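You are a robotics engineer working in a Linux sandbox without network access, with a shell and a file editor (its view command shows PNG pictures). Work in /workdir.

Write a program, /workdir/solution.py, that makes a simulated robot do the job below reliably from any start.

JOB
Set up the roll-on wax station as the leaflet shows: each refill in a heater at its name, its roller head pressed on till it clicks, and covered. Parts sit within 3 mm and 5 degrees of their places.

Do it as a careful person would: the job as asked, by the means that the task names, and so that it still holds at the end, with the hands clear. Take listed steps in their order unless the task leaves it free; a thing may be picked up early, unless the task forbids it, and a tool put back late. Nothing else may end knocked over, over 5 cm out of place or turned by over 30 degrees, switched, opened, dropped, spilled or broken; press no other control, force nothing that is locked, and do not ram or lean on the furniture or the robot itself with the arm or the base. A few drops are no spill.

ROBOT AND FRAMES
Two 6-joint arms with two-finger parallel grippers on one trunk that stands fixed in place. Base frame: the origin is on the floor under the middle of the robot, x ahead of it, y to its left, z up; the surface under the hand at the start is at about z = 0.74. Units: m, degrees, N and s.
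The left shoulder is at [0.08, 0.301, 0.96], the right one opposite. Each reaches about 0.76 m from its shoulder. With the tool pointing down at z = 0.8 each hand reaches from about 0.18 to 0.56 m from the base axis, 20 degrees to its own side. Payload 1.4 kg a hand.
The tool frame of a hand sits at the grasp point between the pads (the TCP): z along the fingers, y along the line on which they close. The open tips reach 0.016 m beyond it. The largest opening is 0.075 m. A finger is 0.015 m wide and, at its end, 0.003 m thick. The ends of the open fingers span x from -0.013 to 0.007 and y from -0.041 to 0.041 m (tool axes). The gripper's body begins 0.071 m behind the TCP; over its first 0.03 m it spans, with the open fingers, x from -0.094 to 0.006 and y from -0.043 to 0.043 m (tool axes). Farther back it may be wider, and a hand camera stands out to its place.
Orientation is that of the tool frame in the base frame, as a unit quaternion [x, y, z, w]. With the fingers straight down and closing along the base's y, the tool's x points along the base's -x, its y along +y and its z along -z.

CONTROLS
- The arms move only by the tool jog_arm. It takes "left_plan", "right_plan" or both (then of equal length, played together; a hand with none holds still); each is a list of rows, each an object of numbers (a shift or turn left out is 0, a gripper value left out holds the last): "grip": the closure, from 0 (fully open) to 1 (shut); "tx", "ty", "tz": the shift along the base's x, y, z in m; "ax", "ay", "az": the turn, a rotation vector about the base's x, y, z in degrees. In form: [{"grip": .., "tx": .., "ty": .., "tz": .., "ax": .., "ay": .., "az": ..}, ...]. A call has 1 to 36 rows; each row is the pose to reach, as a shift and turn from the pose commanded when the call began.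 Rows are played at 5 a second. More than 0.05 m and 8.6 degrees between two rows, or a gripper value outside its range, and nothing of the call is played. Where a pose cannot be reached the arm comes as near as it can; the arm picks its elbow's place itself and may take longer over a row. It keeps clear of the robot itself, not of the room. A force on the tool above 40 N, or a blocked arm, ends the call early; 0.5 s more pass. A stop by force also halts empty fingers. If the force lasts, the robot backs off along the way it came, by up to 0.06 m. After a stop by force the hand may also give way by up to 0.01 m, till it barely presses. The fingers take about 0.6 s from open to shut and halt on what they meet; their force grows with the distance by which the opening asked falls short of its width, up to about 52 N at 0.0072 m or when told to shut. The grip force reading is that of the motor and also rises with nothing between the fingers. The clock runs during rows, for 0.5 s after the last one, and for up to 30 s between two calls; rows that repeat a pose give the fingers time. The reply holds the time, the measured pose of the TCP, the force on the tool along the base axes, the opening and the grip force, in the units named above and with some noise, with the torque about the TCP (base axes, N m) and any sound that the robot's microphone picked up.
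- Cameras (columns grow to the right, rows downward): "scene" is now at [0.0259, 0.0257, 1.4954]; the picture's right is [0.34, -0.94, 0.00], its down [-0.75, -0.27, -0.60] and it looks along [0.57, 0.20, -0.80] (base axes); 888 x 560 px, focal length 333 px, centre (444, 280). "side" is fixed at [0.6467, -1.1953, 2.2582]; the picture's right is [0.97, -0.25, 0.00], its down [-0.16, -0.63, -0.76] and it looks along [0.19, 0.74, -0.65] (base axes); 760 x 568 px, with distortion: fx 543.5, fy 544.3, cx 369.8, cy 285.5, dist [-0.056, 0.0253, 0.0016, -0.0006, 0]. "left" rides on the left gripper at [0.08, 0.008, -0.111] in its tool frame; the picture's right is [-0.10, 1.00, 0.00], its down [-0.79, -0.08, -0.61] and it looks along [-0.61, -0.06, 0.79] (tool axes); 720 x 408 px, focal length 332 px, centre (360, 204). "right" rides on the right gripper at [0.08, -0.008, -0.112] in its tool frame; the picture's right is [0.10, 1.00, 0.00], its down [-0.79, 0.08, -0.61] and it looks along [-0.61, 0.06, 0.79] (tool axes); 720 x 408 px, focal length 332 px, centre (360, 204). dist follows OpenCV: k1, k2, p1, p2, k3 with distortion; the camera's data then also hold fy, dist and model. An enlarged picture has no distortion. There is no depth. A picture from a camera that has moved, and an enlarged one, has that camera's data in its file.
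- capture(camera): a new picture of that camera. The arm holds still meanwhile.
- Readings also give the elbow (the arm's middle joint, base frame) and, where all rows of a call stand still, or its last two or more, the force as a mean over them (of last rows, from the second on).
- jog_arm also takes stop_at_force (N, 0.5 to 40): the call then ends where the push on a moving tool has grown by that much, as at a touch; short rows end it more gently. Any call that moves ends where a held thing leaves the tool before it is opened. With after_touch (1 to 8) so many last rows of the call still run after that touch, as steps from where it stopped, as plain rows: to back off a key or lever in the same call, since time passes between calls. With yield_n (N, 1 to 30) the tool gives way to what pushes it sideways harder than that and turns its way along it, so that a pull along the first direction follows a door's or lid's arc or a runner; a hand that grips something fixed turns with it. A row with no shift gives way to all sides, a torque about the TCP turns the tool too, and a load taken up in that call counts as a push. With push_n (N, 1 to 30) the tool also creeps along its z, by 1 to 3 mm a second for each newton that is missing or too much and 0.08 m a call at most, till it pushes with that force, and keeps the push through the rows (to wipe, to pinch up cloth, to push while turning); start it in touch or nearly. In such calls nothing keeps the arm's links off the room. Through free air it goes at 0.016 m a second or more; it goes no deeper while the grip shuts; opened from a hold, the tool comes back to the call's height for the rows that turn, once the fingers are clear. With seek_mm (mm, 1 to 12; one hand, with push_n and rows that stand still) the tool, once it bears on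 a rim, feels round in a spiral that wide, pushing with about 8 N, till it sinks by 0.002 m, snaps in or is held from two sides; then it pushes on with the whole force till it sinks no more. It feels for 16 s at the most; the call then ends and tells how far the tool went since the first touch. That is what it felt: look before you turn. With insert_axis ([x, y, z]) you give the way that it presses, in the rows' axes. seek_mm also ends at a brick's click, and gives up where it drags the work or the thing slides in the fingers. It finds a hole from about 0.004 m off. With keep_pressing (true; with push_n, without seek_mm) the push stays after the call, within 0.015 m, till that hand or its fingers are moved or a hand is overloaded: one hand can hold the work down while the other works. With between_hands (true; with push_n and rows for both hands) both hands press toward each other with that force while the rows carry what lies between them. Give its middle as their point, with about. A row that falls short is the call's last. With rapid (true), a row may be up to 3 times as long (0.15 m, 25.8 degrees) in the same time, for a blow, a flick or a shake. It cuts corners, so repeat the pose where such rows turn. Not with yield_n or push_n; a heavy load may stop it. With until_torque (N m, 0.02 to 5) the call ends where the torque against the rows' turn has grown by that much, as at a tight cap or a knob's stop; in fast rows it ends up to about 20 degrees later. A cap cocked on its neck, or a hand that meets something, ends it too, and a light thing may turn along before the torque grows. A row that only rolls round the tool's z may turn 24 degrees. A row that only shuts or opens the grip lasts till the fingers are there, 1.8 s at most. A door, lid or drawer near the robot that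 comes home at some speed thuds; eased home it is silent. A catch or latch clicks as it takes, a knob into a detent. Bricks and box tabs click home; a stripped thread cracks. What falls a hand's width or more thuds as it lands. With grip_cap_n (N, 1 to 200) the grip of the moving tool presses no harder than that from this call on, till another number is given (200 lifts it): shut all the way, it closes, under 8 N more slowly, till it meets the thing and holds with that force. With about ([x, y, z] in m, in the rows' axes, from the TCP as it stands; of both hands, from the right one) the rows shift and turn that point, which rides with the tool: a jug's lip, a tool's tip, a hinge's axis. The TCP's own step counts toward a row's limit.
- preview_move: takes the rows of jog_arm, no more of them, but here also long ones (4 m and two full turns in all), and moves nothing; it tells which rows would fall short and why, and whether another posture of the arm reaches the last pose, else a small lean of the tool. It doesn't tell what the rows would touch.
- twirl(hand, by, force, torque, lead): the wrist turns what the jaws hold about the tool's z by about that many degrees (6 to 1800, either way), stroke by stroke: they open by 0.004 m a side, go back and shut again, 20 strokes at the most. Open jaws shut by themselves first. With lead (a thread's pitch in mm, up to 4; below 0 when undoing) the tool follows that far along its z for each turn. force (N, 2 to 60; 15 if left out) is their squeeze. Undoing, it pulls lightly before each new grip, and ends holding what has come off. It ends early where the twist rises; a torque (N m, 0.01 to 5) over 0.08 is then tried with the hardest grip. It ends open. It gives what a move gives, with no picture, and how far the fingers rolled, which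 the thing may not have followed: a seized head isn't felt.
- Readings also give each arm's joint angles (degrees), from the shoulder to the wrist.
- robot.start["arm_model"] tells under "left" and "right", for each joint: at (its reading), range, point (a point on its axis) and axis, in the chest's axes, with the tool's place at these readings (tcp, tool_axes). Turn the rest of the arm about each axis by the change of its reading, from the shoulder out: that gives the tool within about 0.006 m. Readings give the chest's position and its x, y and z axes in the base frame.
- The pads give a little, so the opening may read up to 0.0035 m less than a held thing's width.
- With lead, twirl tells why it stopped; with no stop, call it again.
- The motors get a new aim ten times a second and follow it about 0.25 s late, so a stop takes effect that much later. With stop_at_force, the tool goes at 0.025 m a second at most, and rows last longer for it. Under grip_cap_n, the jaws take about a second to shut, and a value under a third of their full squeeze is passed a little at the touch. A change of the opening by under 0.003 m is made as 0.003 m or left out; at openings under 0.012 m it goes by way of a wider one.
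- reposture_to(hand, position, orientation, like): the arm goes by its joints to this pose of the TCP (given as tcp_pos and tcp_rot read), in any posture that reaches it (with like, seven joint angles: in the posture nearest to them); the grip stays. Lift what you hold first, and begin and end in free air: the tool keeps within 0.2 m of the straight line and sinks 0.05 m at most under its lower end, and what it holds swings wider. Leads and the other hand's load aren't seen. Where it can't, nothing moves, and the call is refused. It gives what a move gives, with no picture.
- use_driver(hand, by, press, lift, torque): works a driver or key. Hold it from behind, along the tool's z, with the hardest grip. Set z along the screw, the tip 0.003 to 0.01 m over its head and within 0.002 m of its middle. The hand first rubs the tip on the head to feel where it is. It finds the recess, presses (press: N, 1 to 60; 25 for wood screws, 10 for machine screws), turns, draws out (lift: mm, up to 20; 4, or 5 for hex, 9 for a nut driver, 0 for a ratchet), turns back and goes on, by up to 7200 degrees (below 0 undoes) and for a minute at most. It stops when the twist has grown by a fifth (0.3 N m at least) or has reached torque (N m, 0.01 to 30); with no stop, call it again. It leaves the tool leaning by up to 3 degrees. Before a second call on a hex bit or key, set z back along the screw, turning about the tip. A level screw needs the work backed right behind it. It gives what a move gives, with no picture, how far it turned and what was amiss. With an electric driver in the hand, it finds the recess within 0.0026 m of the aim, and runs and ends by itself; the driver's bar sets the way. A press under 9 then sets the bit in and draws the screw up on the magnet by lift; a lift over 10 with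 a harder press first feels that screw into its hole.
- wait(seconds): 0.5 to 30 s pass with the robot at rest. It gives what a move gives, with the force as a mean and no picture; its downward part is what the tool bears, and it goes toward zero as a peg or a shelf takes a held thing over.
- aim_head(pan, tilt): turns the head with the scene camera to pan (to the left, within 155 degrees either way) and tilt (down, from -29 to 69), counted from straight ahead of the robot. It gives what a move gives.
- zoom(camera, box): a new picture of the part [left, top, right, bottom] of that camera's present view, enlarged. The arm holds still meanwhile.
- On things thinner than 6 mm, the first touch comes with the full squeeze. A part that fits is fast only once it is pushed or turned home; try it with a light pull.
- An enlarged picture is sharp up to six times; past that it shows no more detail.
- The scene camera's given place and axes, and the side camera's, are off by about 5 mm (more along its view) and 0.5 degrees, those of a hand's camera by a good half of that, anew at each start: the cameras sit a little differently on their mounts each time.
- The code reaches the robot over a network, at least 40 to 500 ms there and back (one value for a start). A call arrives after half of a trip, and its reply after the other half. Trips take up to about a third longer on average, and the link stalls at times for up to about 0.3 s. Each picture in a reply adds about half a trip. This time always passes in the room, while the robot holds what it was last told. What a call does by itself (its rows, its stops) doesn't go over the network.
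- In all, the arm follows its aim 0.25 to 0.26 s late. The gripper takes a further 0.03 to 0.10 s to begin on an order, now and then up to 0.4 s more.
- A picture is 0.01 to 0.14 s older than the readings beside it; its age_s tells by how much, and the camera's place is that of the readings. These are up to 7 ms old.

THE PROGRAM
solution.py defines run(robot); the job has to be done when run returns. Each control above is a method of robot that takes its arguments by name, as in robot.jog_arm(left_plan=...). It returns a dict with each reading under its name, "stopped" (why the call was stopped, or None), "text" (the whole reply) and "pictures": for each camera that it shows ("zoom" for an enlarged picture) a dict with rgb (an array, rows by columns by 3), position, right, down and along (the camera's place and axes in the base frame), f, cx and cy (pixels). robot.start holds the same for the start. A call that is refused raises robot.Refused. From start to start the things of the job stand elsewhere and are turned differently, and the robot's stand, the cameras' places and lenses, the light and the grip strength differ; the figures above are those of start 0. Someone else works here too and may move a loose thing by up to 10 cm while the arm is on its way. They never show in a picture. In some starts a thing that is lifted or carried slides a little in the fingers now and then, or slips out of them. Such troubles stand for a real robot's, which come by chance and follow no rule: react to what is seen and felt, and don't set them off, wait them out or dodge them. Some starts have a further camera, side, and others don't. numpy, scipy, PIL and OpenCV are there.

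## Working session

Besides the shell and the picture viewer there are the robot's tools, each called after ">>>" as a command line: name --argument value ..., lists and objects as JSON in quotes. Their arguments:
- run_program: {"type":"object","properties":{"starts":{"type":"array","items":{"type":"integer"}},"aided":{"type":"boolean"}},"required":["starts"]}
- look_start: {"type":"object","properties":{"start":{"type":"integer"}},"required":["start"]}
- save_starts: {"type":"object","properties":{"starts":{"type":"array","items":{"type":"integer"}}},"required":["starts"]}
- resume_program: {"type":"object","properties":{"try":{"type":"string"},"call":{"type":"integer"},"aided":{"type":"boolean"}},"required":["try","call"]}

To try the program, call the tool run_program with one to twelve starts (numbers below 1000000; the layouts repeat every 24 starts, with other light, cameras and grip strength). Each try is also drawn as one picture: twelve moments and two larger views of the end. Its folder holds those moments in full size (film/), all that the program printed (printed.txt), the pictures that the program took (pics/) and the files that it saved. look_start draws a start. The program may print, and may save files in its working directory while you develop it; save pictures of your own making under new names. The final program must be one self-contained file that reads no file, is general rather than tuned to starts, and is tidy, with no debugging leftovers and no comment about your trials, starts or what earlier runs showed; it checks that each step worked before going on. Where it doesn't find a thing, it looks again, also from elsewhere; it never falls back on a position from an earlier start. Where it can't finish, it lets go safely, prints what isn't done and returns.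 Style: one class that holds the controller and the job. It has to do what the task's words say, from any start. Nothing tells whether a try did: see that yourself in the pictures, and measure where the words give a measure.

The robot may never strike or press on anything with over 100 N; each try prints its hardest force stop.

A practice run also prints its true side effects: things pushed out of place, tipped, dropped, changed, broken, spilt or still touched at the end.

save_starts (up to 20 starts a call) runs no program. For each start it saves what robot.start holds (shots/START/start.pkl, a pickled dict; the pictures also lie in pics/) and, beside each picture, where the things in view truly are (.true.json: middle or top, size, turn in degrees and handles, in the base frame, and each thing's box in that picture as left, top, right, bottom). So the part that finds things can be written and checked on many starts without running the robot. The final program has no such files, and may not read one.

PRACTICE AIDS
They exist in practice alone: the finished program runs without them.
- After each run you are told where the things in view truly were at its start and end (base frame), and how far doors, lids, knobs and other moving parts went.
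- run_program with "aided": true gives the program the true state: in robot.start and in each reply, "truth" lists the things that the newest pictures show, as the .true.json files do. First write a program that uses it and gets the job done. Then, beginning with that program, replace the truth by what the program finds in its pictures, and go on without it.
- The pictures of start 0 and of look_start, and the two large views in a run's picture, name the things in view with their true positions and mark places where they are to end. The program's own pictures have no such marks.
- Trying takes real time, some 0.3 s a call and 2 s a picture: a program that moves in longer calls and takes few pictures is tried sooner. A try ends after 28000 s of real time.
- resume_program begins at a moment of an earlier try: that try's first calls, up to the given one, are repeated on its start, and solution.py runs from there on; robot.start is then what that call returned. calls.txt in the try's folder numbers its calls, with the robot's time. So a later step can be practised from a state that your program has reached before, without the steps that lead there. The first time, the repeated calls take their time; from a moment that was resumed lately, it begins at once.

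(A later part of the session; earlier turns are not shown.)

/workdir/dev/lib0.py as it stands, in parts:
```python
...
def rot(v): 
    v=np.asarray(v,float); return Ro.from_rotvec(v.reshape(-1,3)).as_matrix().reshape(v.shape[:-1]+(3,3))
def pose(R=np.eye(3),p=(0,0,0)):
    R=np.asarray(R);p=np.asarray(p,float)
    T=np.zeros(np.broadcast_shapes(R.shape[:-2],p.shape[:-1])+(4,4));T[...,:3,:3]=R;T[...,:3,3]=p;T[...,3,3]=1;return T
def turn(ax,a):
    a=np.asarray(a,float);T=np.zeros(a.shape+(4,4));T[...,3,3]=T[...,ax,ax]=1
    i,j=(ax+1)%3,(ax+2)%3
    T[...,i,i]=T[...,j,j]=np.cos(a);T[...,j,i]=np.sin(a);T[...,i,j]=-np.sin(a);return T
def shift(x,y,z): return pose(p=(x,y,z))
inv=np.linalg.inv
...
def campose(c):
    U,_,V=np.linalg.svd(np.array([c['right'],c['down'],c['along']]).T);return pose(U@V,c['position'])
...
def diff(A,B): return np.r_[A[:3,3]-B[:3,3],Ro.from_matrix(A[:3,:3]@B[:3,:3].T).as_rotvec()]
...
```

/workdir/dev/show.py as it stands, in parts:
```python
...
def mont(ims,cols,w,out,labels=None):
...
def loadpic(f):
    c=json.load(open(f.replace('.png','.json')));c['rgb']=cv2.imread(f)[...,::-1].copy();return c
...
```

View /tmp/a.png

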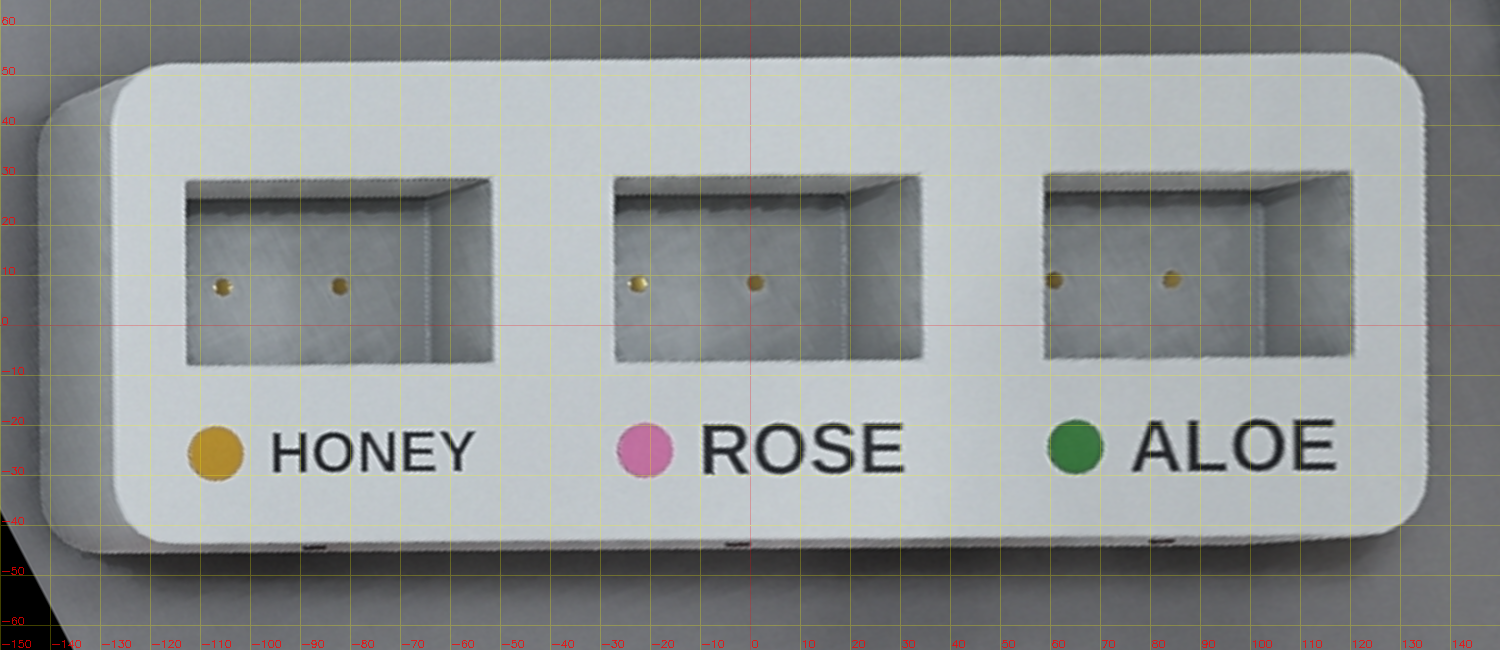

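View /tmp/b.png

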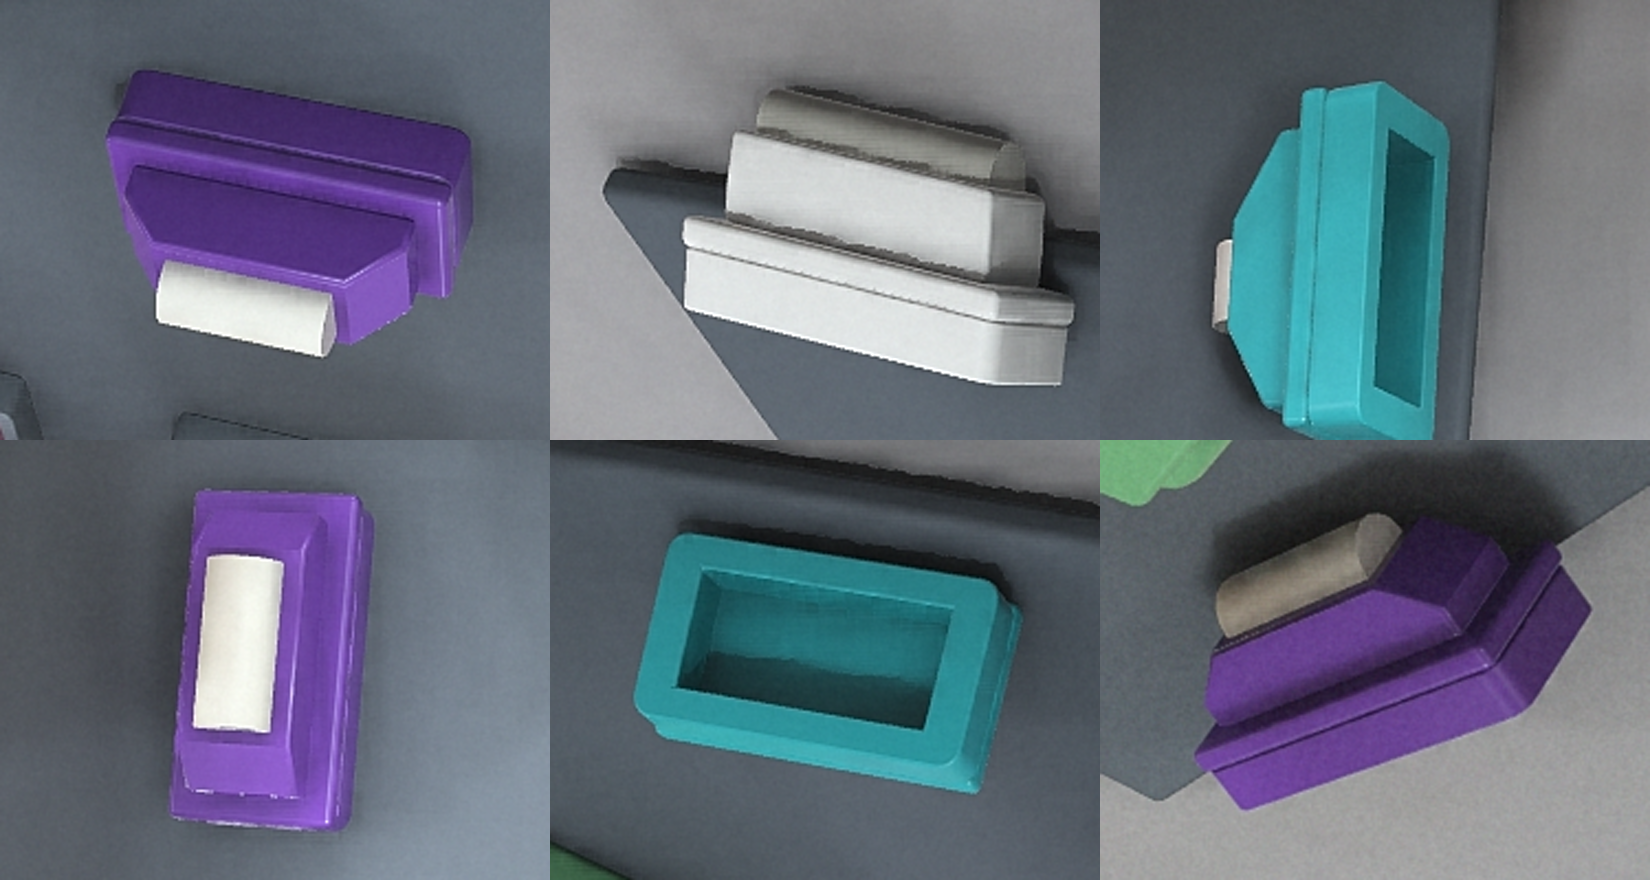

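```bash
cd /workdir; cat > dev/vis0.py <<'EOF'
import numpy as np, cv2
from lib0 import *
from types import SimpleNamespace as NS
def unit(v): return v/(np.linalg.norm(v,axis=-1,keepdims=True)+1e-12)
def ring(a,b,r,z,x=0,y=0,k=3):
    """rounded rectangle a x b at height z"""
    t=(np.arange(4)[:,None]+np.linspace(0,1,k+1 if r else 1))*np.pi/2
    sx,sy=np.array([[1],[-1],[-1],[1]]),np.array([[1],[1],[-1],[-1]])
    return np.stack([x+sx*(a/2-r)+r*np.cos(t),y+sy*(b/2-r)+r*np.sin(t),z+0*t],-1).reshape(-1,3)
def disc(r,z,x=0,y=0,n=16):
    t=np.arange(n)*2*np.pi/n;return np.stack([x+r*np.cos(t),y+r*np.sin(t),z+0*t],-1)
def upright(P,s):
    """(x,y,z) drawn flat -> on the face whose normal is s*y"""
    return np.stack([-s*P[:,0],s*P[:,2],P[:,1]],-1)
def loft(rings):
    R=np.array(rings,float);N=np.roll(R,-1,1)
    side=unit(np.cross(N[1:]-R[:-1],R[1:]-N[:-1]))
    caps=unit(np.cross(R-R.mean(1,keepdims=True),N-R).sum(1))
    F=np.concatenate([np.broadcast_to(-caps[0],R[:1].shape),side,np.broadcast_to(caps[-1],R[:1].shape)])
    E=np.concatenate([np.stack([R,N,F[:-1],F[1:]],2).reshape(-1,4,3),np.stack([R[:-1],R[1:],side,np.roll(side,1,1)],2).reshape(-1,4,3)])
    n=np.vstack([side.reshape(-1,3),-caps[:1],caps[-1:]])
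    return E,np.c_[n,(R.reshape(-1,3)@n.T).max(0)]
def mark(P):
    N=np.roll(P,-1,0);n=np.broadcast_to(unit(np.cross(P-P.mean(0),N-P).sum(0)),P.shape)
    return np.stack([P,N,n,n],1)
def shape(solids,marks=(),step=2.0,counts=None):
    L=[loft(s) for s in solids];G=[e for e,_ in L]+[mark(m) for m in marks];E=np.concatenate(G)
    d=E[:,1]-E[:,0];ln=np.linalg.norm(d,axis=1)
    if counts is None: counts=np.maximum(np.round(ln/step),ln>0.5).astype(int)
    i=np.repeat(np.arange(len(E)),counts);f=np.concatenate([(np.arange(c)+.5)/c for c in counts if c])
    dot=(E[i,2]*E[i,3]).sum(1)
    V=np.vstack([np.reshape(s,(-1,3)) for s in solids])/1000
    return NS(p=(E[i,0]+f[:,None]*d[i])/1000,t=unit(d)[i],n1=E[i,2],n2=E[i,3],sharp=(dot<0.6)|(i>=sum(len(e) for e,_ in L)),edge=i,grp=np.repeat(np.arange(len(G)),[len(g) for g in G])[i],
              hulls=[h/[1,1,1,1000] for _,h in L],counts=counts,verts=V,mid=(V.min(0)+V.max(0))/2,half=np.ptp(V,axis=0)/2)
DIM=dict(
 dock=dict(a=260,b=96,r=12,h=38,pa=61,pb=37,py=6,pitch=85,dx=-25,dy=-30,dr=5.4),
 sleeve=dict(a=59,b=35,r=5,h=100,ia=51.5,ib=27.5,ir=1.5,wa=12,wb=44,wr=3,wz=58,sa=44,sb=5,sz=91),
 refill=dict(a=49,b=25,r=3,h=112,c=1.5,na=36,nb=14,nr=2,nh=119),
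 cover=dict(a=49,b=25,r=1,h=24),
 head=dict(a=48,b=24,r=2,h=9,fa=49,fb=25,fh=12,ha=40,hb=16,hz=17,hh=24,t0=40,t1=29,t2=18,l0=36,l1=24,l2=11,rr=5,rz=25,sa=37,sb=15.5))
def build(kind,D=None,counts=None):
    base='head' if kind.startswith('head') else kind
    d=NS(**(D or DIM[base]))
    if kind=='dock':
        S=[[ring(d.a,d.b,d.r,z,k=6) for z in (0,d.h)]]
        M=[ring(d.pa,d.pb,0,d.h,i*d.pitch,d.py) for i in(-1,0,1)]+[disc(d.dr,d.h,i*d.pitch+d.dx,d.dy,8) for i in (-1,0,1)]
        return shape(S,M,3.0,counts)
    if kind=='sleeve':
        S=[[ring(d.a,d.b,d.r,z,k=4) for z in (0,d.h)]]
        M=[ring(d.ia,d.ib,d.ir,d.h,k=1)]+[upright(m,s) for s in (1,-1) for m in (ring(d.wa,d.wb,d.wr,d.b/2,0,d.wz,2),ring(d.sa,d.sb,0,d.b/2,0,d.sz))]
        return shape(S,M,2.0,counts)
    if kind=='refill':
        S=[[ring(d.a-2*c,d.b-2*c,d.r-c*.5,z) for c,z in ((0,0),(0,d.h-d.c),(d.c*.3,d.h-d.c*.3),(d.c,d.h))],[ring(d.na,d.nb,d.nr,z) for z in (d.h,d.nh)]]
        return shape(S,[],2.0,counts)
    if kind=='cover':
        return shape([[ring(d.a,d.b,0,z) for z in (0,d.h)]],[],1.5,counts)
    k=kind[-1];top=getattr(d,'t'+k);l=getattr(d,'l'+k)
    S=[[ring(d.a,d.b,d.r,z) for z in (0,d.h)],[ring(d.fa,d.fb,d.r,z) for z in (d.h,d.fh)],
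       [ring(a,d.hb,0,z) for a,z in ((d.ha,d.fh),(d.ha,d.hz),(top,d.hh))],[disc(d.rr,x,0,d.rz)[:,[2,0,1]] for x in(-l/2,l/2)]]
    return shape(S,[ring(d.sa,d.sb,0,0)[::-1]],1.2,counts)
def apply(T,P): return P@T[:3,:3].T+T[:3,3]
def hidden(hull,eye,P,slack=2e-4):
    """segment eye->P passes through convex hull"""
    a=hull[:,:3]@eye-hull[:,3]+slack;b=P@hull[:,:3].T-hull[:,3]+slack
    with np.errstate(divide='ignore',invalid='ignore'): t=a/(a-b)
    return ~((a>0)&(b>0)).any(1)&(np.where(a>0,t,0).max(1)<np.where(b>0,t,1).min(1))
def visible(m,M,others=()):
    eye=inv(M)[:3,3];v=unit(eye-m.p);f1=(v*m.n1).sum(1);f2=(v*m.n2).sum(1)
    i=np.flatnonzero((f1*f2<0)|(m.sharp&(np.minimum(f1,f2)>0.1)))
    for h in m.hulls if len(m.hulls)>1 else (): i=i[~hidden(h,eye,m.p[i])]
    for o,O in others:
        B=inv(O)
        for h in o.hulls: i=i[~hidden(h,B[:3,3],apply(B@M,m.p[i]),-8e-4)]
    return i
def project(c,P): return c['f']*P[...,:2]/P[...,2:]+[c['cx']-.5,c['cy']-.5]
def outline(c,m,M,i):
    P=apply(M,m.p[i]);t=m.t[i]@M[:3,:3].T
    d=t[:,:2]-P[:,:2]/P[:,2:]*t[:,2:]
    return P,project(c,P),unit(d)[:,::-1]*[1,-1]
def prepare(c):
    if 'lab' not in c:
        x=np.log(c['rgb'].astype('f4')+25)
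        c['lab']=cv2.GaussianBlur(x@np.array([[.3,1.0,.4],[.5,-1.0,.4],[.2,0,-.8]],'f4'),(0,0),0.7)
    return c['lab']
def profiles(c,u,n,R):
    lab=prepare(c);d=np.arange(-R-2,R+3)
    G=0
    for s in (-1.5,0,1.5):
        X=((u+s*n[:,::-1]*[1,-1])[:,None]+d[:,None]*n[:,None]).astype('f4')
        G=G+cv2.remap(lab,X[...,0],X[...,1],cv2.INTER_LINEAR,borderMode=cv2.BORDER_REPLICATE)/3
    g=np.linalg.norm(G[:,2:]-G[:,:-2],axis=2)
    a,b,e=g[:,:-2],g[:,1:-1],g[:,2:]
    peak=(b>a)&(b>=e)
    off=d[2:-2]+np.where(peak,0.5*(a-e)/np.minimum(a-2*b+e,-1e-9),0)
    return off,np.where(peak,b*b/(b*b+0.06**2)*(0.5+0.5*b/(b+.25)),0)*(b>0.02)
def inside(c,u,m=4):
    h,w=c['rgb'].shape[:2];return (u[:,0]>m)&(u[:,0]<w-m)&(u[:,1]>m)&(u[:,1]<h-m)
def jac(c,P,n,pivot):
    g=c['f']/P[:,2:]*np.c_[n,-(n*P[:,:2]).sum(1)/P[:,2]]
    return np.c_[g,np.cross(P-pivot,g)]
def moved(M,x,pivot):
    R=rot(x[3:]);return pose(R,pivot+x[:3]-R@pivot)@M
def soft(off,s,at,sig):
    w=s*np.exp(-0.5*((off-at[:,None])/sig)**2);W=w.sum(1)
    return (w*off).sum(1)/(W+1e-9),W/(W+0.15)
def response(c,spread):
    lab=prepare(c);gx=cv2.Sobel(lab,-1,1,0)/4;gy=cv2.Sobel(lab,-1,0,1)/4
    xx,yy,xy=[cv2.GaussianBlur(v.sum(2),(0,0),0.8) for v in (gx*gx,gy*gy,gx*gy)]
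    e=xx+yy+0.07**2;out=[]
    for a in np.arange(8)*np.pi/4:
        r=np.maximum(((xx-yy)*np.cos(a)+2*xy*np.sin(a))/e,0)**2
        out.append(cv2.GaussianBlur(r.astype('f4'),(0,0),spread))
    return np.array(out)
def draw(c,items,scale=1):
    im=cv2.resize(c['rgb'],None,fx=scale,fy=scale,interpolation=cv2.INTER_CUBIC)
    for m,M,oth in items:
        i=visible(m,M,oth);P,u,n=outline(c,m,M,i)
        for p in (u[P[:,2]>0.02]+.5)*scale-.5:
            if abs(p).max()<1e4: cv2.circle(im,(int(p[0]*16),int(p[1]*16)),10,(255,0,0),-1,cv2.LINE_AA,4)
    return im
def kind_of(name):
    for k,v in (('dock','dock'),('sleeve','sleeve'),('refill','refill'),('cover','cover'),('wide','head0'),('medium','head1'),('narrow','head2')):
        if k in name: return v
def truth_poses(t):
    h=t['size'][2]/2;a=np.radians(t['tilt']);Y=shift(*t['centre'])@turn(2,np.radians(t['yaw']))
    if t['tilt']==0: return [Y@shift(0,0,-h)]
    return [Y@turn(ax,s*a)@shift(0,0,-h) for ax,s in ((0,1),(0,-1),(1,1),(1,-1))]
EOF
cat > /tmp/t.py <<'EOF'
import sys;sys.path.insert(0,'/workdir/dev')
from show import *
from vis0 import *
for s in list(range(12))+list(range(24,36)):
    d=pickle.load(open(f'shots/{s}/start.pkl','rb'))
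    print(s,[(k,c['rgb'].shape[1],c['f'],c.get('model'),c.get('dist',[0])[0]) for k,c in d['pictures'].items()])
d=pickle.load(open('runs/005_start0/start.pkl','rb'))
MD={k:build(k) for k in ('dock','sleeve','refill','cover','head0','head1','head2')}
print({k:len(m.p) for k,m in MD.items()})
ims=[]
for n in ('007','008'):
    c=loadpic(f'runs/002_start0/pics/{n}_zoom.png');C=inv(campose(c))
    ims.append(draw(c,[(MD[kind_of(t['name'])],C@truth_poses(t)[0],[]) for t in d['truth'] if kind_of(t['name'])]))
mont(ims,2,888,'/tmp/a.png')
EOF
python3 /tmp/t.py
```

```text
0 [('scene', 888, 333.2, None, 0), ('right', 720, 332.3, None, 0), ('left', 720, 332.3, None, 0), ('side', 760, 543.5, 'radial', np.float64(-0.056))]
1 [('scene', 888, 406.7, None, 0), ('right', 720, 332.3, None, 0), ('left', 720, 332.3, None, 0), ('side', 760, 428.1, 'radial', np.float64(-0.056))]
2 [('scene', 888, 331.8, None, 0), ('right', 720, 332.3, None, 0), ('left', 720, 332.3, None, 0), ('side', 760, 426.9, 'radial', np.float64(-0.056))]
3 [('scene', 888, 500.9, None, 0), ('right', 720, 332.3, None, 0), ('left', 720, 332.3, None, 0), ('side', 760, 727.4, 'radial', np.float64(-0.056))]
4 [('scene', 888, 379.7, None, 0), ('right', 720, 332.3, None, 0), ('left', 720, 332.3, None, 0), ('side', 760, 571.5, 'radial', np.float64(-0.056))]
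5 [('scene', 888, 626.5, None, 0), ('right', 720, 332.3, None, 0), ('left', 720, 332.3, None, 0), ('side', 760, 727.4, 'radial', np.float64(-0.056))]
6 [('scene', 888, 349.9, None, 0), ('right', 720, 332.3, None, 0), ('left', 720, 332.3, None, 0), ('side', 760, 404.4, 'radial', np.float64(-0.056))]
7 [('scene', 888, 679.5, None, 0), ('right', 720, 332.3, None, 0), ('left', 720, 332.3, None, 0), ('side', 760, 447.9, 'radial', np.float64(-0.056))]
8 [('scene', 888, 357.3, None, 0), ('right', 720, 332.3, None, 0), ('left', 720, 332.3, None, 0), ('side', 760, 727.4, 'radial', np.float64(-0.056))]
9 [('scene', 888, 691.2, None, 0), ('right', 720, 332.3, None, 0), ('left', 720, 332.3, None, 0), ('side', 760, 727.4, 'radial', np.float64(-0.056))]
10 [('scene', 888, 507.2, None, 0), ('right', 720, 332.3, None, 0), ('left', 720, 332.3, None, 0), ('side', 760, 727.4, 'radial', np.float64(-0.056))]
11 [('scene', 888, 769.3, None, 0), ('right', 720, 332.3, None, 0), ('left', 720, 332.3, None, 0), ('side', 760, 324.1, 'radial', np.float64(-0.056))]
24 [('scene', 888, 381.3, None, 0), ('right', 720, 332.3, None, 0), ('left', 720, 332.3, None, 0), ('side', 760, 438.3, 'radial', np.float64(-0.056))]
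25 [('scene', 888, 395.6, None, 0), ('right', 720, 332.3, None, 0), ('left', 720, 332.3, None, 0), ('side', 760, 497.3, 'radial', np.float64(-0.056))]
26 [('scene', 888, 528.4, None, 0), ('right', 720, 332.3, None, 0), ('left', 720, 332.3, None, 0), ('side', 760, 397.2, 'radial', np.float64(-0.056))]
27 [('scene', 888, 356.4, None, 0), ('right', 720, 332.3, None, 0), ('left', 720, 332.3, None, 0), ('side', 760, 438.0, 'radial', np.float64(-0.056))]
28 [('scene', 888, 530.1, None, 0), ('right', 720, 332.3, None, 0), ('left', 720, 332.3, None, 0), ('side', 760, 615.0, 'radial', np.float64(-0.056))]
29 [('scene', 888, 647.6, None, 0), ('right', 720, 332.3, None, 0), ('left', 720, 332.3, None, 0), ('side', 760, 727.4, 'radial', np.float64(-0.056))]
30 [('scene', 888, 401.9, None, 0), ('right', 720, 332.3, None, 0), ('left', 720, 332.3, None, 0), ('side', 760, 727.4, 'radial', np.float64(-0.056))]
31 [('scene', 888, 382.5, None, 0), ('right', 720, 332.3, None, 0), ('left', 720, 332.3, None, 0), ('side', 760, 422.9, 'radial', np.float64(-0.056))]
32 [('scene', 888, 368.4, None, 0), ('right', 720, 332.3, None, 0), ('left', 720, 332.3, None, 0), ('side', 760, 459.1, 'radial', np.float64(-0.056))]
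33 [('scene', 888, 440.3, None, 0), ('right', 720, 332.3, None, 0), ('left', 720, 332.3, None, 0), ('side', 760, 449.7, 'radial', np.float64(-0.056))]
34 [('scene', 888, 341.2, None, 0), ('right', 720, 332.3, None, 0), ('left', 720, 332.3, None, 0), ('side', 760, 427.0, 'radial', np.float64(-0.056))]
35 [('scene', 888, 476.4, None, 0), ('right', 720, 332.3, None, 0), ('left', 720, 332.3, None, 0), ('side', 760, 718.8, 'radial', np.float64(-0.056))]
{'dock': 1040, 'sleeve': 1452, 'refill': 1380, 'cover': 264, 'head0': 1596, 'head1': 1422, 'head2': 1244}
```

View /tmp/a.png

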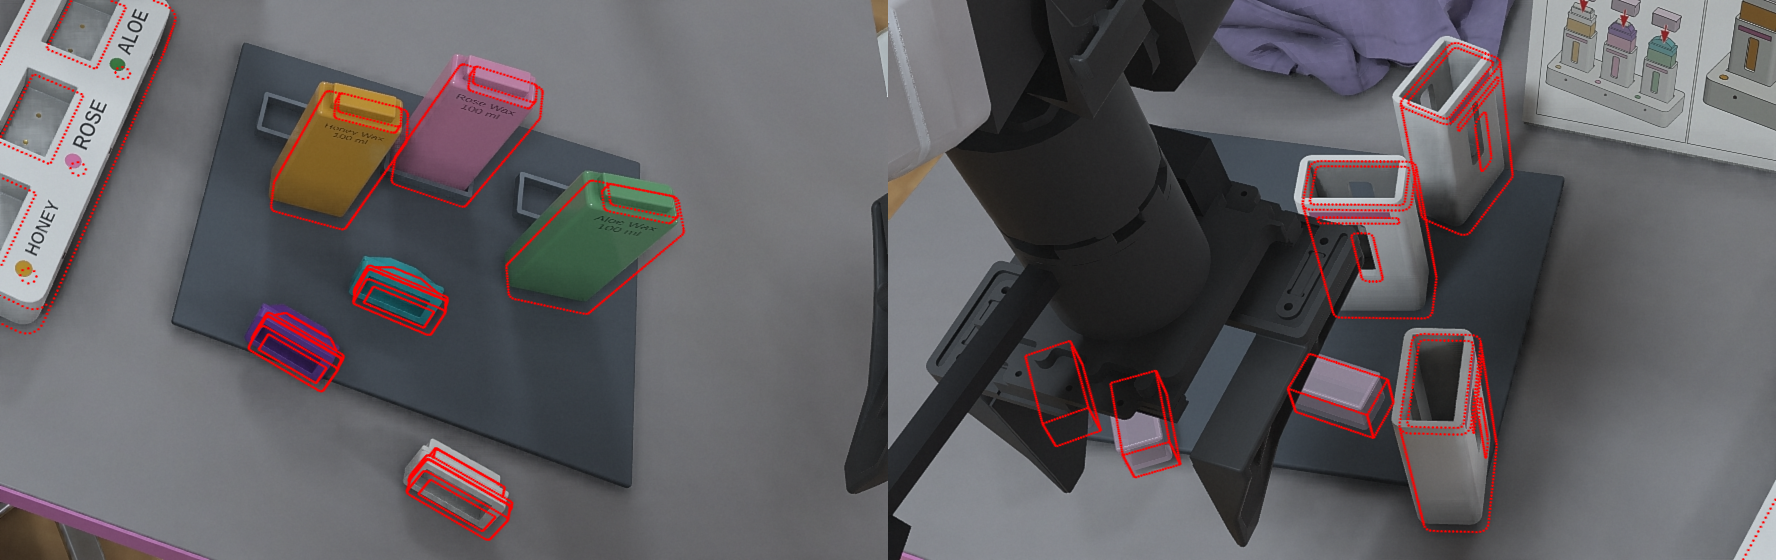

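```bash
cd /workdir; cat > dev/bundle.py <<'EOF'
import sys;sys.path.insert(0,'/workdir/dev')
from show import *
from vis0 import *
np.set_printoptions(precision=2,suppress=True,linewidth=170)
KINDS=('dock','sleeve','refill','cover','head0','head1','head2')
def load(run):
    L=pickle.load(open(f'{run}/log.pkl','rb'));st=pickle.load(open(f'{run}/start.pkl','rb'))
    objs=[NS(kind=kind_of(t['name']),T=truth_poses(t)[0],t=t) for t in st['truth'] if kind_of(t['name'])]
    views=[]
    for l in L:
        if l['cam'] not in SIDE: continue
        if l['tag']=='full': views.append(NS(h=l['cam'],pics=[],read=l['read'],cmd=l['cmd'][l['cam']],C0=campose(l['pic'])))
        views[-1].pics.append(l['pic'])
    masks={}
    for h in SIDE:
        g=np.percentile(np.array([v.pics[0]['rgb'].max(2) for v in views if v.h==h]),85,axis=0)
        masks[h]=cv2.dilate(cv2.morphologyEx((g<115).astype('u1'),cv2.MORPH_CLOSE,np.ones((25,25))),np.ones((9,9)))>0
    return objs,views,masks
def clear(mask,P):
    u=np.clip(332.3*P[:,:2]/P[:,2:]+[360,204],0,[719,407]).astype(int);return ~mask[u[:,1],u[:,0]]
def seen(MD,objs,C):
    Ci=inv(C);out=[]
    for o in objs:
        M=Ci@o.T;p=apply(M,MD[o.kind].mid[None])[0]
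        if p[2]<0.05 or abs(p[0]/p[2])>1.3 or abs(p[1]/p[2])>0.9: out.append(np.zeros(0,int));continue
        near=[(MD[b.kind],Ci@b.T) for b in objs if b is not o and np.linalg.norm(b.T[:3,3]-o.T[:3,3])<0.3]
        i=visible(MD[o.kind],M,near);out.append(i[apply(M,MD[o.kind].p[i])[:,2]>0.04])
    return out
def coarse(MD,objs,v,mask,C):
    c=v.pics[0];S=seen(MD,objs,C)
    P,u,n=[np.concatenate(x) for x in zip(*[outline(c,MD[o.kind],inv(C)@o.T,i) for o,i in zip(objs,S)])]
    k=inside(c,u,-30)&clear(mask,P);P,n=P[k],n[k]
    k=np.random.default_rng(0).permutation(len(P))[:500];P,n=P[k],n[k]
    b=np.round(np.arctan2(n[:,1],n[:,0])/(np.pi/8)).astype(int)%8
    Rm=response(c,2.0);Rm[:,mask]=0.12;Rm[:,[0,-1]]=0.12;Rm[:,:,[0,-1]]=0.12
    g=np.radians(np.arange(-8,8.1,0.5));G=np.stack(np.meshgrid(g,g,np.radians(np.arange(-7,7.1,1))),-1).reshape(-1,3)
    Rs=rot(G).astype('f4');sc=[]
    for j in range(0,len(G),1000):
        U=np.clip(project(c,P.astype('f4')@Rs[j:j+1000].transpose(0,2,1))+.5,0,[719,407]).astype(int)
        sc.append(Rm[b,U[...,1],U[...,0]].mean(1))
    sc=np.concatenate(sc);return C@pose(Rs[sc.argmax()].T.astype(float)),sc.max()
def fitview(MD,objs,v,mask,sigs,zooms=True):
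    for sig in sigs:
        S=seen(MD,objs,v.C);Ci=inv(v.C);H=np.diag([1e4]*3+[10]*3).astype(float);g=np.zeros(6);tot=good=0
        for c in v.pics[:None if zooms else 1]:
            z=c['f']/332.3
            P,u,n=[np.concatenate(x) for x in zip(*[outline(c,MD[o.kind],Ci@o.T,i) for o,i in zip(objs,S)])]
            k=inside(c,u)&clear(mask,P);P,u,n=P[k],u[k],n[k]
            if len(P)==0: continue
            off,s=profiles(c,u,n,int(3*sig*z)+1);J=jac(c,P,n,np.zeros(3));x=np.zeros(6)
            r,w=soft(off,s,J@x,sig*z);H+=J.T@(J*w[:,None])/z**2;g+=J.T@(w*r)/z**2;tot+=len(w);good+=w.sum()
        v.C=inv(moved(Ci,1.5*np.linalg.solve(H,g),np.zeros(3)))
    return good/max(tot,1),tot
if __name__=='__main__':
    MD={k:build(k) for k in KINDS}
    for run in sys.argv[1:]:
        objs,views,masks=load(run);ims=[]
        for v in views:
            v.C,sc=coarse(MD,objs,v,masks[v.h],v.C0)
            fitview(MD,objs,v,masks[v.h],[4]*4+[3]*6+[2]*8+[1.4]*6,False)
            v.q=fitview(MD,objs,v,masks[v.h],[1.4]*3+[1]*3)
            d=diff(v.C,v.C0);print(v.h,round(float(sc),2),np.array(v.q),d[:3]*1000,np.degrees(d[3:]))
            ims.append(draw(v.pics[0],[(MD[o.kind],inv(v.C)@o.T,[]) for o in objs]))
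        pickle.dump([v.C for v in views],open(f'{run}/cams.pkl','wb'))
        mont(ims[2::4],3,560,'/tmp/a.png')
EOF
time python3 dev/bundle.py runs/005_start0 runs/005_start27
```

```text
left 0.3 [   0.78 4361.  ] [-15.68   1.07  -1.12] [-4.27 -2.58  1.08]
left 0.31 [   0.74 7650.  ] [-6.87  6.39 -5.88] [ 1.11 -4.32  1.74]
left 0.31 [   0.74 3683.  ] [-12.49   6.07   0.53] [-2.25 -4.71  2.15]
left 0.33 [   0.78 5971.  ] [-6.92 -7.9   7.59] [-3.81 -2.45  1.33]
left 0.36 [   0.77 6182.  ] [-5.71 -0.5   9.5 ] [-2.49 -3.94  1.39]
left 0.26 [   0.7 4276. ] [-11.3    5.33   0.79] [ 0.08 -4.68  1.5 ]
left 0.37 [   0.79 6453.  ] [-6.83  3.69 -2.76] [-0.55 -4.53  1.54]
left 0.35 [   0.8 3094. ] [-15.29   7.66   1.21] [ 0.51 -4.44  1.64]
left 0.23 [   0.77 5760.  ] [-10.14 -10.8    4.13] [-3.92 -1.39  1.28]
left 0.32 [   0.74 4402.  ] [-4.32 -5.74  1.42] [-3.15 -3.06  1.8 ]
left 0.32 [   0.78 3459.  ] [-20.21   6.63   3.23] [ 1.61 -3.49  1.49]
left 0.32 [   0.78 4172.  ] [-12.56   3.12  -6.84] [-3.08 -3.96  1.68]
left 0.4 [   0.75 1804.  ] [-7.01 -0.36 -0.43] [-3.11 -2.64  1.03]
left 0.26 [   0.75 6457.  ] [-6.73  6.77 -2.31] [ 0.99 -3.98  1.35]
left 0.28 [    0.76 10787.  ] [-10.4    8.81   4.62] [ 0.48 -4.37  2.01]
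left 0.21 [   0.76 6776.  ] [-11.41  12.38  -2.65] [ 2.   -3.44  1.5 ]
right 0.35 [    0.79 12214.  ] [ 1.42 -2.29 -0.56] [ 1.3  -1.63  0.54]
right 0.36 [   0.8 6586. ] [-6.15 -5.53  3.68] [ 1.5  -1.08  0.48]
right 0.39 [   0.76 5936.  ] [-2.65 -3.07 -1.16] [ 0.94 -1.22  0.16]
right 0.34 [   0.77 7076.  ] [-3.27 -3.51  0.72] [ 1.19 -0.07  0.46]
right 0.37 [    0.77 10533.  ] [ 2.05 -1.69 -0.73] [ 0.85 -2.76 -0.08]
right 0.39 [   0.8 8902. ] [ 0.12 -1.61 -0.41] [ 1.58 -1.81 -0.07]
right 0.41 [   0.8 9339. ] [-3.23 -1.11 -5.21] [-0.37  0.38  0.3 ]
right 0.36 [   0.78 7331.  ] [ 0.97  0.72 -2.01] [ 0.95 -0.15  1.36]
right 0.31 [   0.77 5428.  ] [-3.07 -3.67 -5.55] [0.24 0.78 0.21]
right 0.37 [   0.79 2982.  ] [-3.03 -2.87 -2.97] [0.68 0.2  0.64]
right 0.4 [   0.81 9120.  ] [-2.38  2.13 -0.53] [ 1.36 -1.06  0.62]
right 0.35 [   0.76 8469.  ] [ 1.35 -0.78 -2.51] [ 1.37 -0.93  0.88]
right 0.42 [   0.79 7417.  ] [-4.98 -0.42 -6.02] [-0.34  0.44  0.32]
right 0.29 [   0.8 1113. ] [-6.35 -5.07 -2.08] [ 0.39 -0.47  1.19]
right 0.32 [   0.79 9735.  ] [ 2.72 -0.77 -1.45] [ 1.38 -2.22  0.21]
right 0.39 [   0.77 6364.  ] [-0.67 -0.77 -0.58] [ 0.99  0.43 -0.07]
left 0.24 [   0.74 9255.  ] [ 2.39  3.56 -1.9 ] [-0.97  0.08 -1.33]
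left 0.4 [   0.77 3629.  ] [-4.25  1.92  3.28] [ 0.55  2.14 -1.56]
left 0.41 [   0.75 4318.  ] [ 0.83 -5.88  4.13] [-0.29  0.48 -1.72]
left 0.33 [   0.7 4230. ] [-1.13 -5.06 -2.24] [ 0.21  2.25 -1.34]
left 0.33 [   0.71 6064.  ] [-1.41  4.84 -2.51] [ 2.02  1.31 -1.02]
left 0.37 [   0.76 5008.  ] [-2.79  2.26  1.65] [ 0.39  1.61 -1.61]
left 0.3 [   0.71 3281.  ] [ 8.64 -0.35  0.76] [ 1.78  1.97 -1.21]
left 0.39 [   0.75 3590.  ] [ 4.04 -2.63  4.06] [-0.62 -0.1  -1.37]
left 0.36 [   0.73 3913.  ] [1.78 6.33 4.6 ] [-0.03  2.19 -1.56]
left 0.33 [   0.74 6657.  ] [-1.25 -0.85 -0.13] [-0.64 -0.96 -1.44]
left 0.33 [   0.75 5776.  ] [ 1.71  2.   -4.45] [-0.66  0.17 -1.12]
left 0.39 [   0.75 4266.  ] [ 0.54 -0.35  2.35] [ 1.02  1.48 -1.61]
left 0.33 [   0.75 5348.  ] [-3.14 -1.17 -5.87] [ 1.93  2.08 -1.42]
left 0.42 [   0.76 4201.  ] [4.44 3.94 5.46] [ 0.14  1.82 -1.74]
left 0.31 [   0.72 8816.  ] [ 3.9   2.11 -2.5 ] [-0.54 -0.08 -1.39]
left 0.37 [   0.75 4987.  ] [-3.95  2.57  1.64] [ 0.89  1.47 -1.64]
right 0.35 [   0.76 6850.  ] [-0.76 -6.22 -0.28] [-2.58  1.23  1.38]
right 0.42 [   0.79 6373.  ] [-0.21  4.12 -1.48] [-0.95  2.26  1.24]
right 0.32 [    0.78 11888.  ] [ 5.22  1.98 -1.08] [-0.17  1.39  1.59]
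right 0.39 [   0.8 5986. ] [9.21 1.02 2.09] [-1.96  1.94  1.57]
right 0.37 [   0.78 6548.  ] [ 3.37 -7.49  1.93] [-2.69  0.49  1.39]
right 0.33 [   0.77 6690.  ] [ 1.67 -0.45  2.25] [-0.47  1.74  1.52]
right 0.36 [   0.78 8503.  ] [4.41 0.3  0.2 ] [-0.94  1.83  0.96]
right 0.36 [   0.78 6492.  ] [11.48  5.39  1.54] [-3.28  1.62  1.23]
right 0.3 [   0.76 4426.  ] [-2.96  0.35 -4.37] [-2.28  2.64  1.14]
right 0.34 [   0.79 7575.  ] [ 5.09 -0.98  4.06] [-1.21  2.22  1.62]
right 0.4 [   0.82 6320.  ] [  1.93 -10.69  -1.78] [-2.78  0.05  1.5 ]
right 0.37 [   0.79 7271.  ] [12.72 -0.11  9.  ] [-1.69  2.25  1.65]
right 0.37 [   0.76 6056.  ] [-1.6  -2.96  0.33] [-1.66  2.6   1.39]
right 0.34 [    0.78 11890.  ] [ 6.09  1.47 -0.12] [-0.7   1.25  1.5 ]
right 0.34 [   0.78 6945.  ] [ 0.63 -1.97  1.83] [-1.55  2.46  0.67]
right 0.32 [   0.8 7178. ] [9.37 3.29 2.24] [-2.44  2.01  1.07]
real	1m26.202s
user	1m24.036s
sys	0m1.260s
```

View /tmp/a.png

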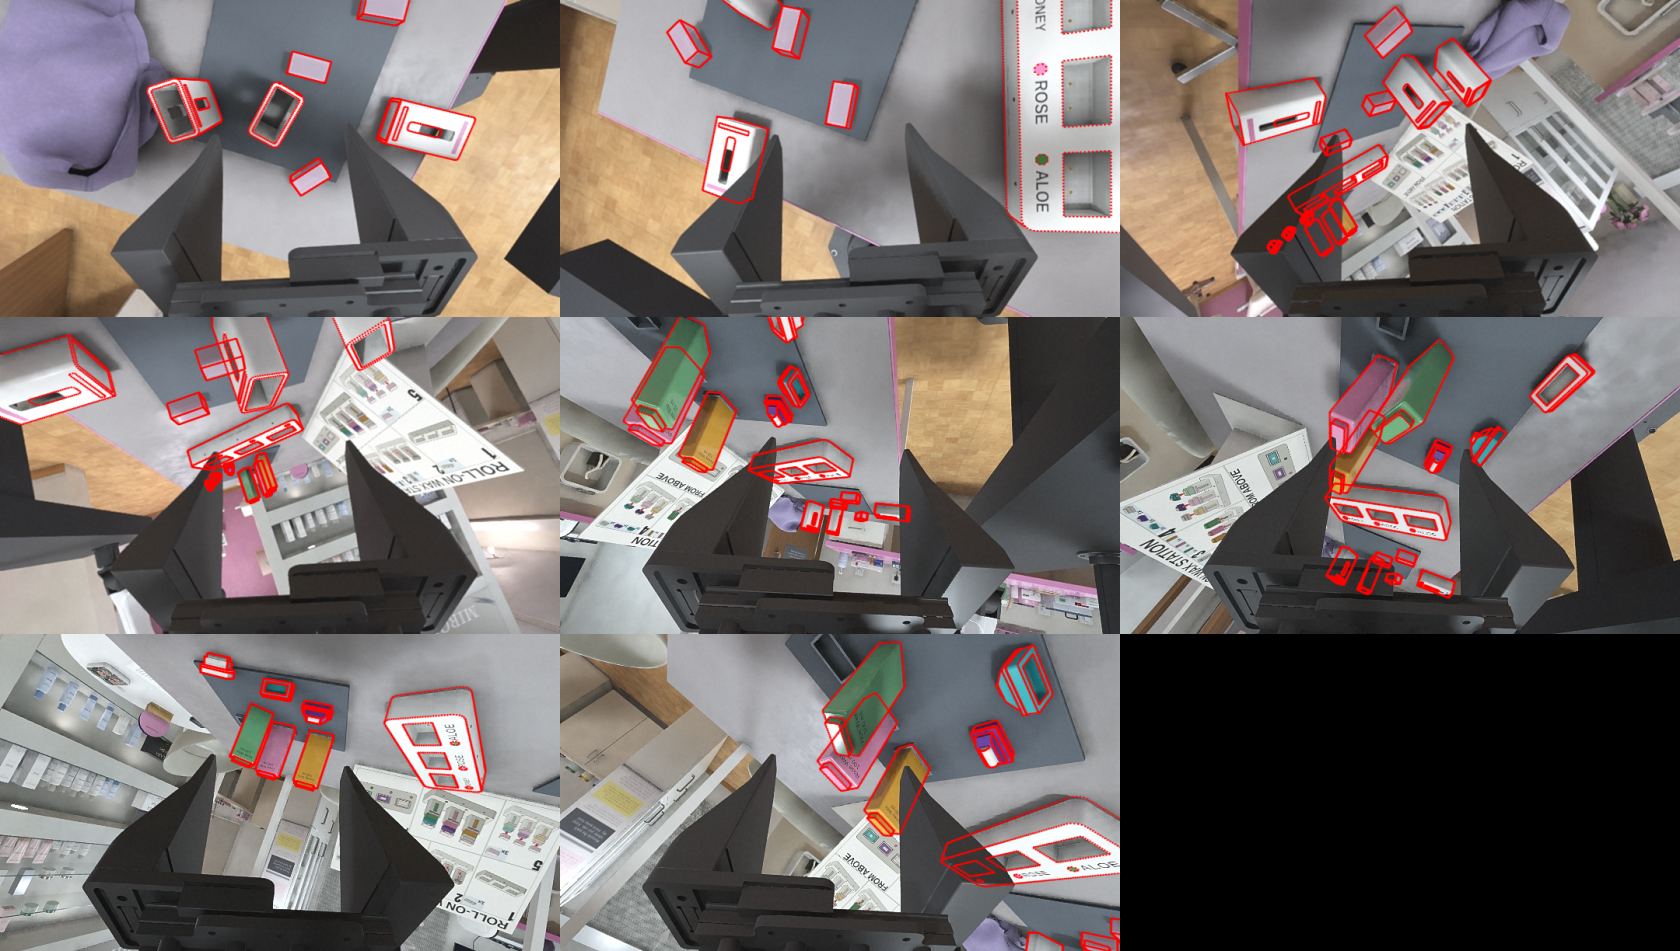

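```bash
cd /workdir; cat > dev/bundle2.py <<'EOF'
from bundle import *
import scipy.sparse as sp, copy, json
FIX={'dock':['a','h'],'sleeve':[],'refill':[],'cover':['r'],'head':[]}
PAR=[(k,p) for k in DIM for p in DIM[k] if p not in FIX[k]]
def models():
    MD={k:build(k) for k in KINDS}
    for k,m in MD.items():
        base='head' if 'head' in k else k;m.cols=[i for i,(b,p) in enumerate(PAR) if b==base]
        m.dp=np.stack([(build(k,{**DIM[base],PAR[i][1]:DIM[base][PAR[i][1]]+.01},m.counts).p-m.p)/.01 for i in m.cols],-1)
    return MD
runs=[]
for run in sys.argv[1:]:
    objs,views,masks=load(run)
    for v,C in zip(views,pickle.load(open(f'{run}/cams.pkl','rb'))): v.C=C
    for o in objs:
        if o.kind=='sleeve' and o.t['tilt']==90: o.T=truth_poses(o.t)[1]
        o.T0=o.T
    runs.append((objs,views,masks))
D0=copy.deepcopy(DIM)
for it,sig in enumerate([2]*3+[1.3]*4+[0.9]*4+[0.6]*5+[0.4]*5):
    MD=models();n=len(PAR);N=n+sum(6*len(o)+6*len(v) for o,v,_ in runs)
    H=np.zeros((N,N));g=np.zeros(N);stat={}
    for i,(k,p) in enumerate(PAR): H[i,i]+=1;g[i]+=D0[k][p]-DIM[k][p]
    for objs,views,masks in runs:
        for o in objs:
            o.c=n;n+=6;W=np.array([1/0.0004]*2+[1/0.0003]+[1/np.radians(0.05 if o.t['tilt']==0 else 1)]*2+[1/np.radians(.4)])**2*30
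            H[o.c:n,o.c:n]+=np.diag(W);g[o.c:n]+=W*diff(o.T0,o.T)
        for v in views:
            v.c=n;n+=6;H[v.c:n,v.c:n]+=np.eye(6)
            if it%3==0: v.S=seen(MD,objs,v.C);v.counts={k:MD[k].counts for k in MD}
            elif any((v.counts[k]!=MD[k].counts).any() for k in MD): v.S=seen(MD,objs,v.C);v.counts={k:MD[k].counts for k in MD}
            Ci=inv(v.C);RR=np.kron(np.eye(2),Ci[:3,:3])
            for c in v.pics:
                z=c['f']/332.3
                for o,i in zip(objs,v.S):
                    m=MD[o.kind];M=Ci@o.T
                    P,u,nn=outline(c,m,M,i);k=inside(c,u)&clear(masks[v.h],P)
                    if k.sum()<10 or np.linalg.norm(M[:3,3])/z>0.3: continue
                    P,u,nn,i=P[k],u[k],nn[k],i[k];s_=max(sig*z,0.8)
                    off,s=profiles(c,u,nn,int(3*s_)+1);r,w=soft(off,s,np.zeros(len(P)),s_)
                    Jo=jac(c,P,nn,M[:3,3])@RR;Jv=-jac(c,P,nn,np.zeros(3))@RR
                    Jp=np.einsum('ni,nij->nj',Jo[:,:3]@o.T[:3,:3],m.dp[i])
                    J=np.c_[Jo,Jv,Jp];cols=np.r_[o.c:o.c+6,v.c:v.c+6,m.cols];w=w/z
                    H[np.ix_(cols,cols)]+=J.T@(J*w[:,None]);g[cols]+=J.T@(w*r)
                    stat.setdefault(o.kind,[]).append(np.c_[r*P[:,2]/c['f']*1000,w*z])
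    x=np.linalg.solve(H,g)*1.3
    for i,(k,p) in enumerate(PAR): DIM[k][p]+=float(x[i])
    for objs,views,_ in runs:
        for o in objs+views:
            a='T' if hasattr(o,'T') else 'C';T=getattr(o,a);setattr(o,a,moved(T,x[o.c:o.c+6],T[:3,3]))
print({k:np.round([np.sqrt(np.average(s[:,0]**2,weights=s[:,1])),s[:,1].mean()],2).tolist() for k in stat for s in [np.vstack(stat[k])]})
for k in DIM: print(k,{p:round(v,2) for p,v in DIM[k].items()})
json.dump(DIM,open('dev/dim.json','w'))
for run,(objs,views,_) in zip(sys.argv[1:],runs):
    for o in objs: d=diff(o.T,o.T0);print(o.kind,d[:3]*1000,np.degrees(d[3:]),end='; ')
    pickle.dump(dict(objs=[(o.kind,o.T) for o in objs],views=[dict(h=v.h,C=v.C,C0=v.C0,read=v.read,cmd=v.cmd,H=H[v.c:v.c+6,v.c:v.c+6]) for v in views]),open(f'{run}/fit.pkl','wb'))
EOF
time python3 dev/bundle2.py runs/005_start0 runs/005_start27
```

```text
{'sleeve': [0.17, 0.78], 'cover': [0.3, 0.67], 'dock': [0.36, 0.76], 'refill': [0.24, 0.75], 'head0': [0.21, 0.72], 'head1': [0.24, 0.75], 'head2': [0.22, 0.75]}
dock {'a': 260, 'b': 95.6, 'r': 12.02, 'h': 38, 'pa': 60.49, 'pb': 36.49, 'py': 5.94, 'pitch': 84.95, 'dx': -24.94, 'dy': -29.92, 'dr': 5.56}
sleeve {'a': 59.09, 'b': 35.1, 'r': 5.83, 'h': 99.32, 'ia': 50.24, 'ib': 26.24, 'ir': 0.81, 'wa': 13.42, 'wb': 43.92, 'wr': 2.35, 'wz': 59.37, 'sa': 43.81, 'sb': 5.72, 'sz': 89.52}
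refill {'a': 48.61, 'b': 24.71, 'r': 2.43, 'h': 110.99, 'c': 2.37, 'na': 35.8, 'nb': 14.71, 'nr': 1.32, 'nh': 117.62}
cover {'a': 48.43, 'b': 24.68, 'r': 1, 'h': 23.54}
head {'a': 48.76, 'b': 24.77, 'r': 2.27, 'h': 8.11, 'fa': 49.06, 'fb': 24.89, 'fh': 11.44, 'ha': 40.57, 'hb': 16.29, 'hz': 16.88, 'hh': 23.56, 't0': 39.66, 't1': 28.06, 't2': 16.6, 'l0': 36.07, 'l1': 24.21, 'l2': 12.05, 'rr': 5.53, 'rz': 24.38, 'sa': 37.07, 'sb': 15.96}
dock [-0.27  0.11 -0.54] [0.01 0.03 0.09]; sleeve [0.02 0.09 0.19] [0.   0.   0.06]; refill [ 0.46 -0.18  0.88] [0.02 0.   0.25]; cover [ 0.06 -0.21 -0.08] [ 0.   -0.   -0.08]; sleeve [ 0.08 -0.13  0.24] [-0.   0.  -0.4]; refill [0.15 0.44 0.25] [-0.    0.02  0.04]; cover [-0.    0.19 -0.06] [ 0.   -0.    0.06]; sleeve [-0.11  0.07  0.05] [0.   0.   0.17]; refill [-0.48 -0.06  0.31] [ 0.01  0.   -0.07]; cover [ 0.08  0.03 -0.23] [-0.   -0.01  0.25]; head0 [-0.12 -0.27 -0.15] [0.23 0.44 0.18]; head1 [ 0.14 -0.07 -0.22] [ 0.13  0.37 -0.38]; head2 [-0.01 -0.01 -0.64] [ 0.2   0.1  -0.22]; dock [ 0.13 -0.05 -0.16] [ 0.    0.01 -0.08]; sleeve [ 0.23 -0.17  0.04] [0.01 0.   0.13]; refill [-0.24 -0.03  0.26] [0.01 0.01 0.07]; cover [-0.05 -0.18 -0.18] [ 0.   -0.   -0.17]; sleeve [-0.28  0.02  0.3 ] [-0.05  0.19  0.13]; refill [0.01 0.16 0.2 ] [0.01 0.02 0.04]; cover [-0.28  0.45 -0.22] [-0.   -0.01 -0.02]; sleeve [0.09 0.04 0.12] [-0.   -0.   -0.13]; refill [ 0.36 -0.41  0.48] [0.02 0.01 0.14]; cover [ 0.37 -0.08 -0.05] [-0.    0.    0.19]; head0 [-0.08 -0.22 -0.2 ] [0.04 0.36 0.02]; head1 [-0.2   0.12 -0.36] [ 0.   -0.    0.04]; head2 [-0.06  0.33 -0.23] [0.15 0.44 0.19]; 
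real	0m54.442s
user	0m53.039s
sys	0m0.979s
```

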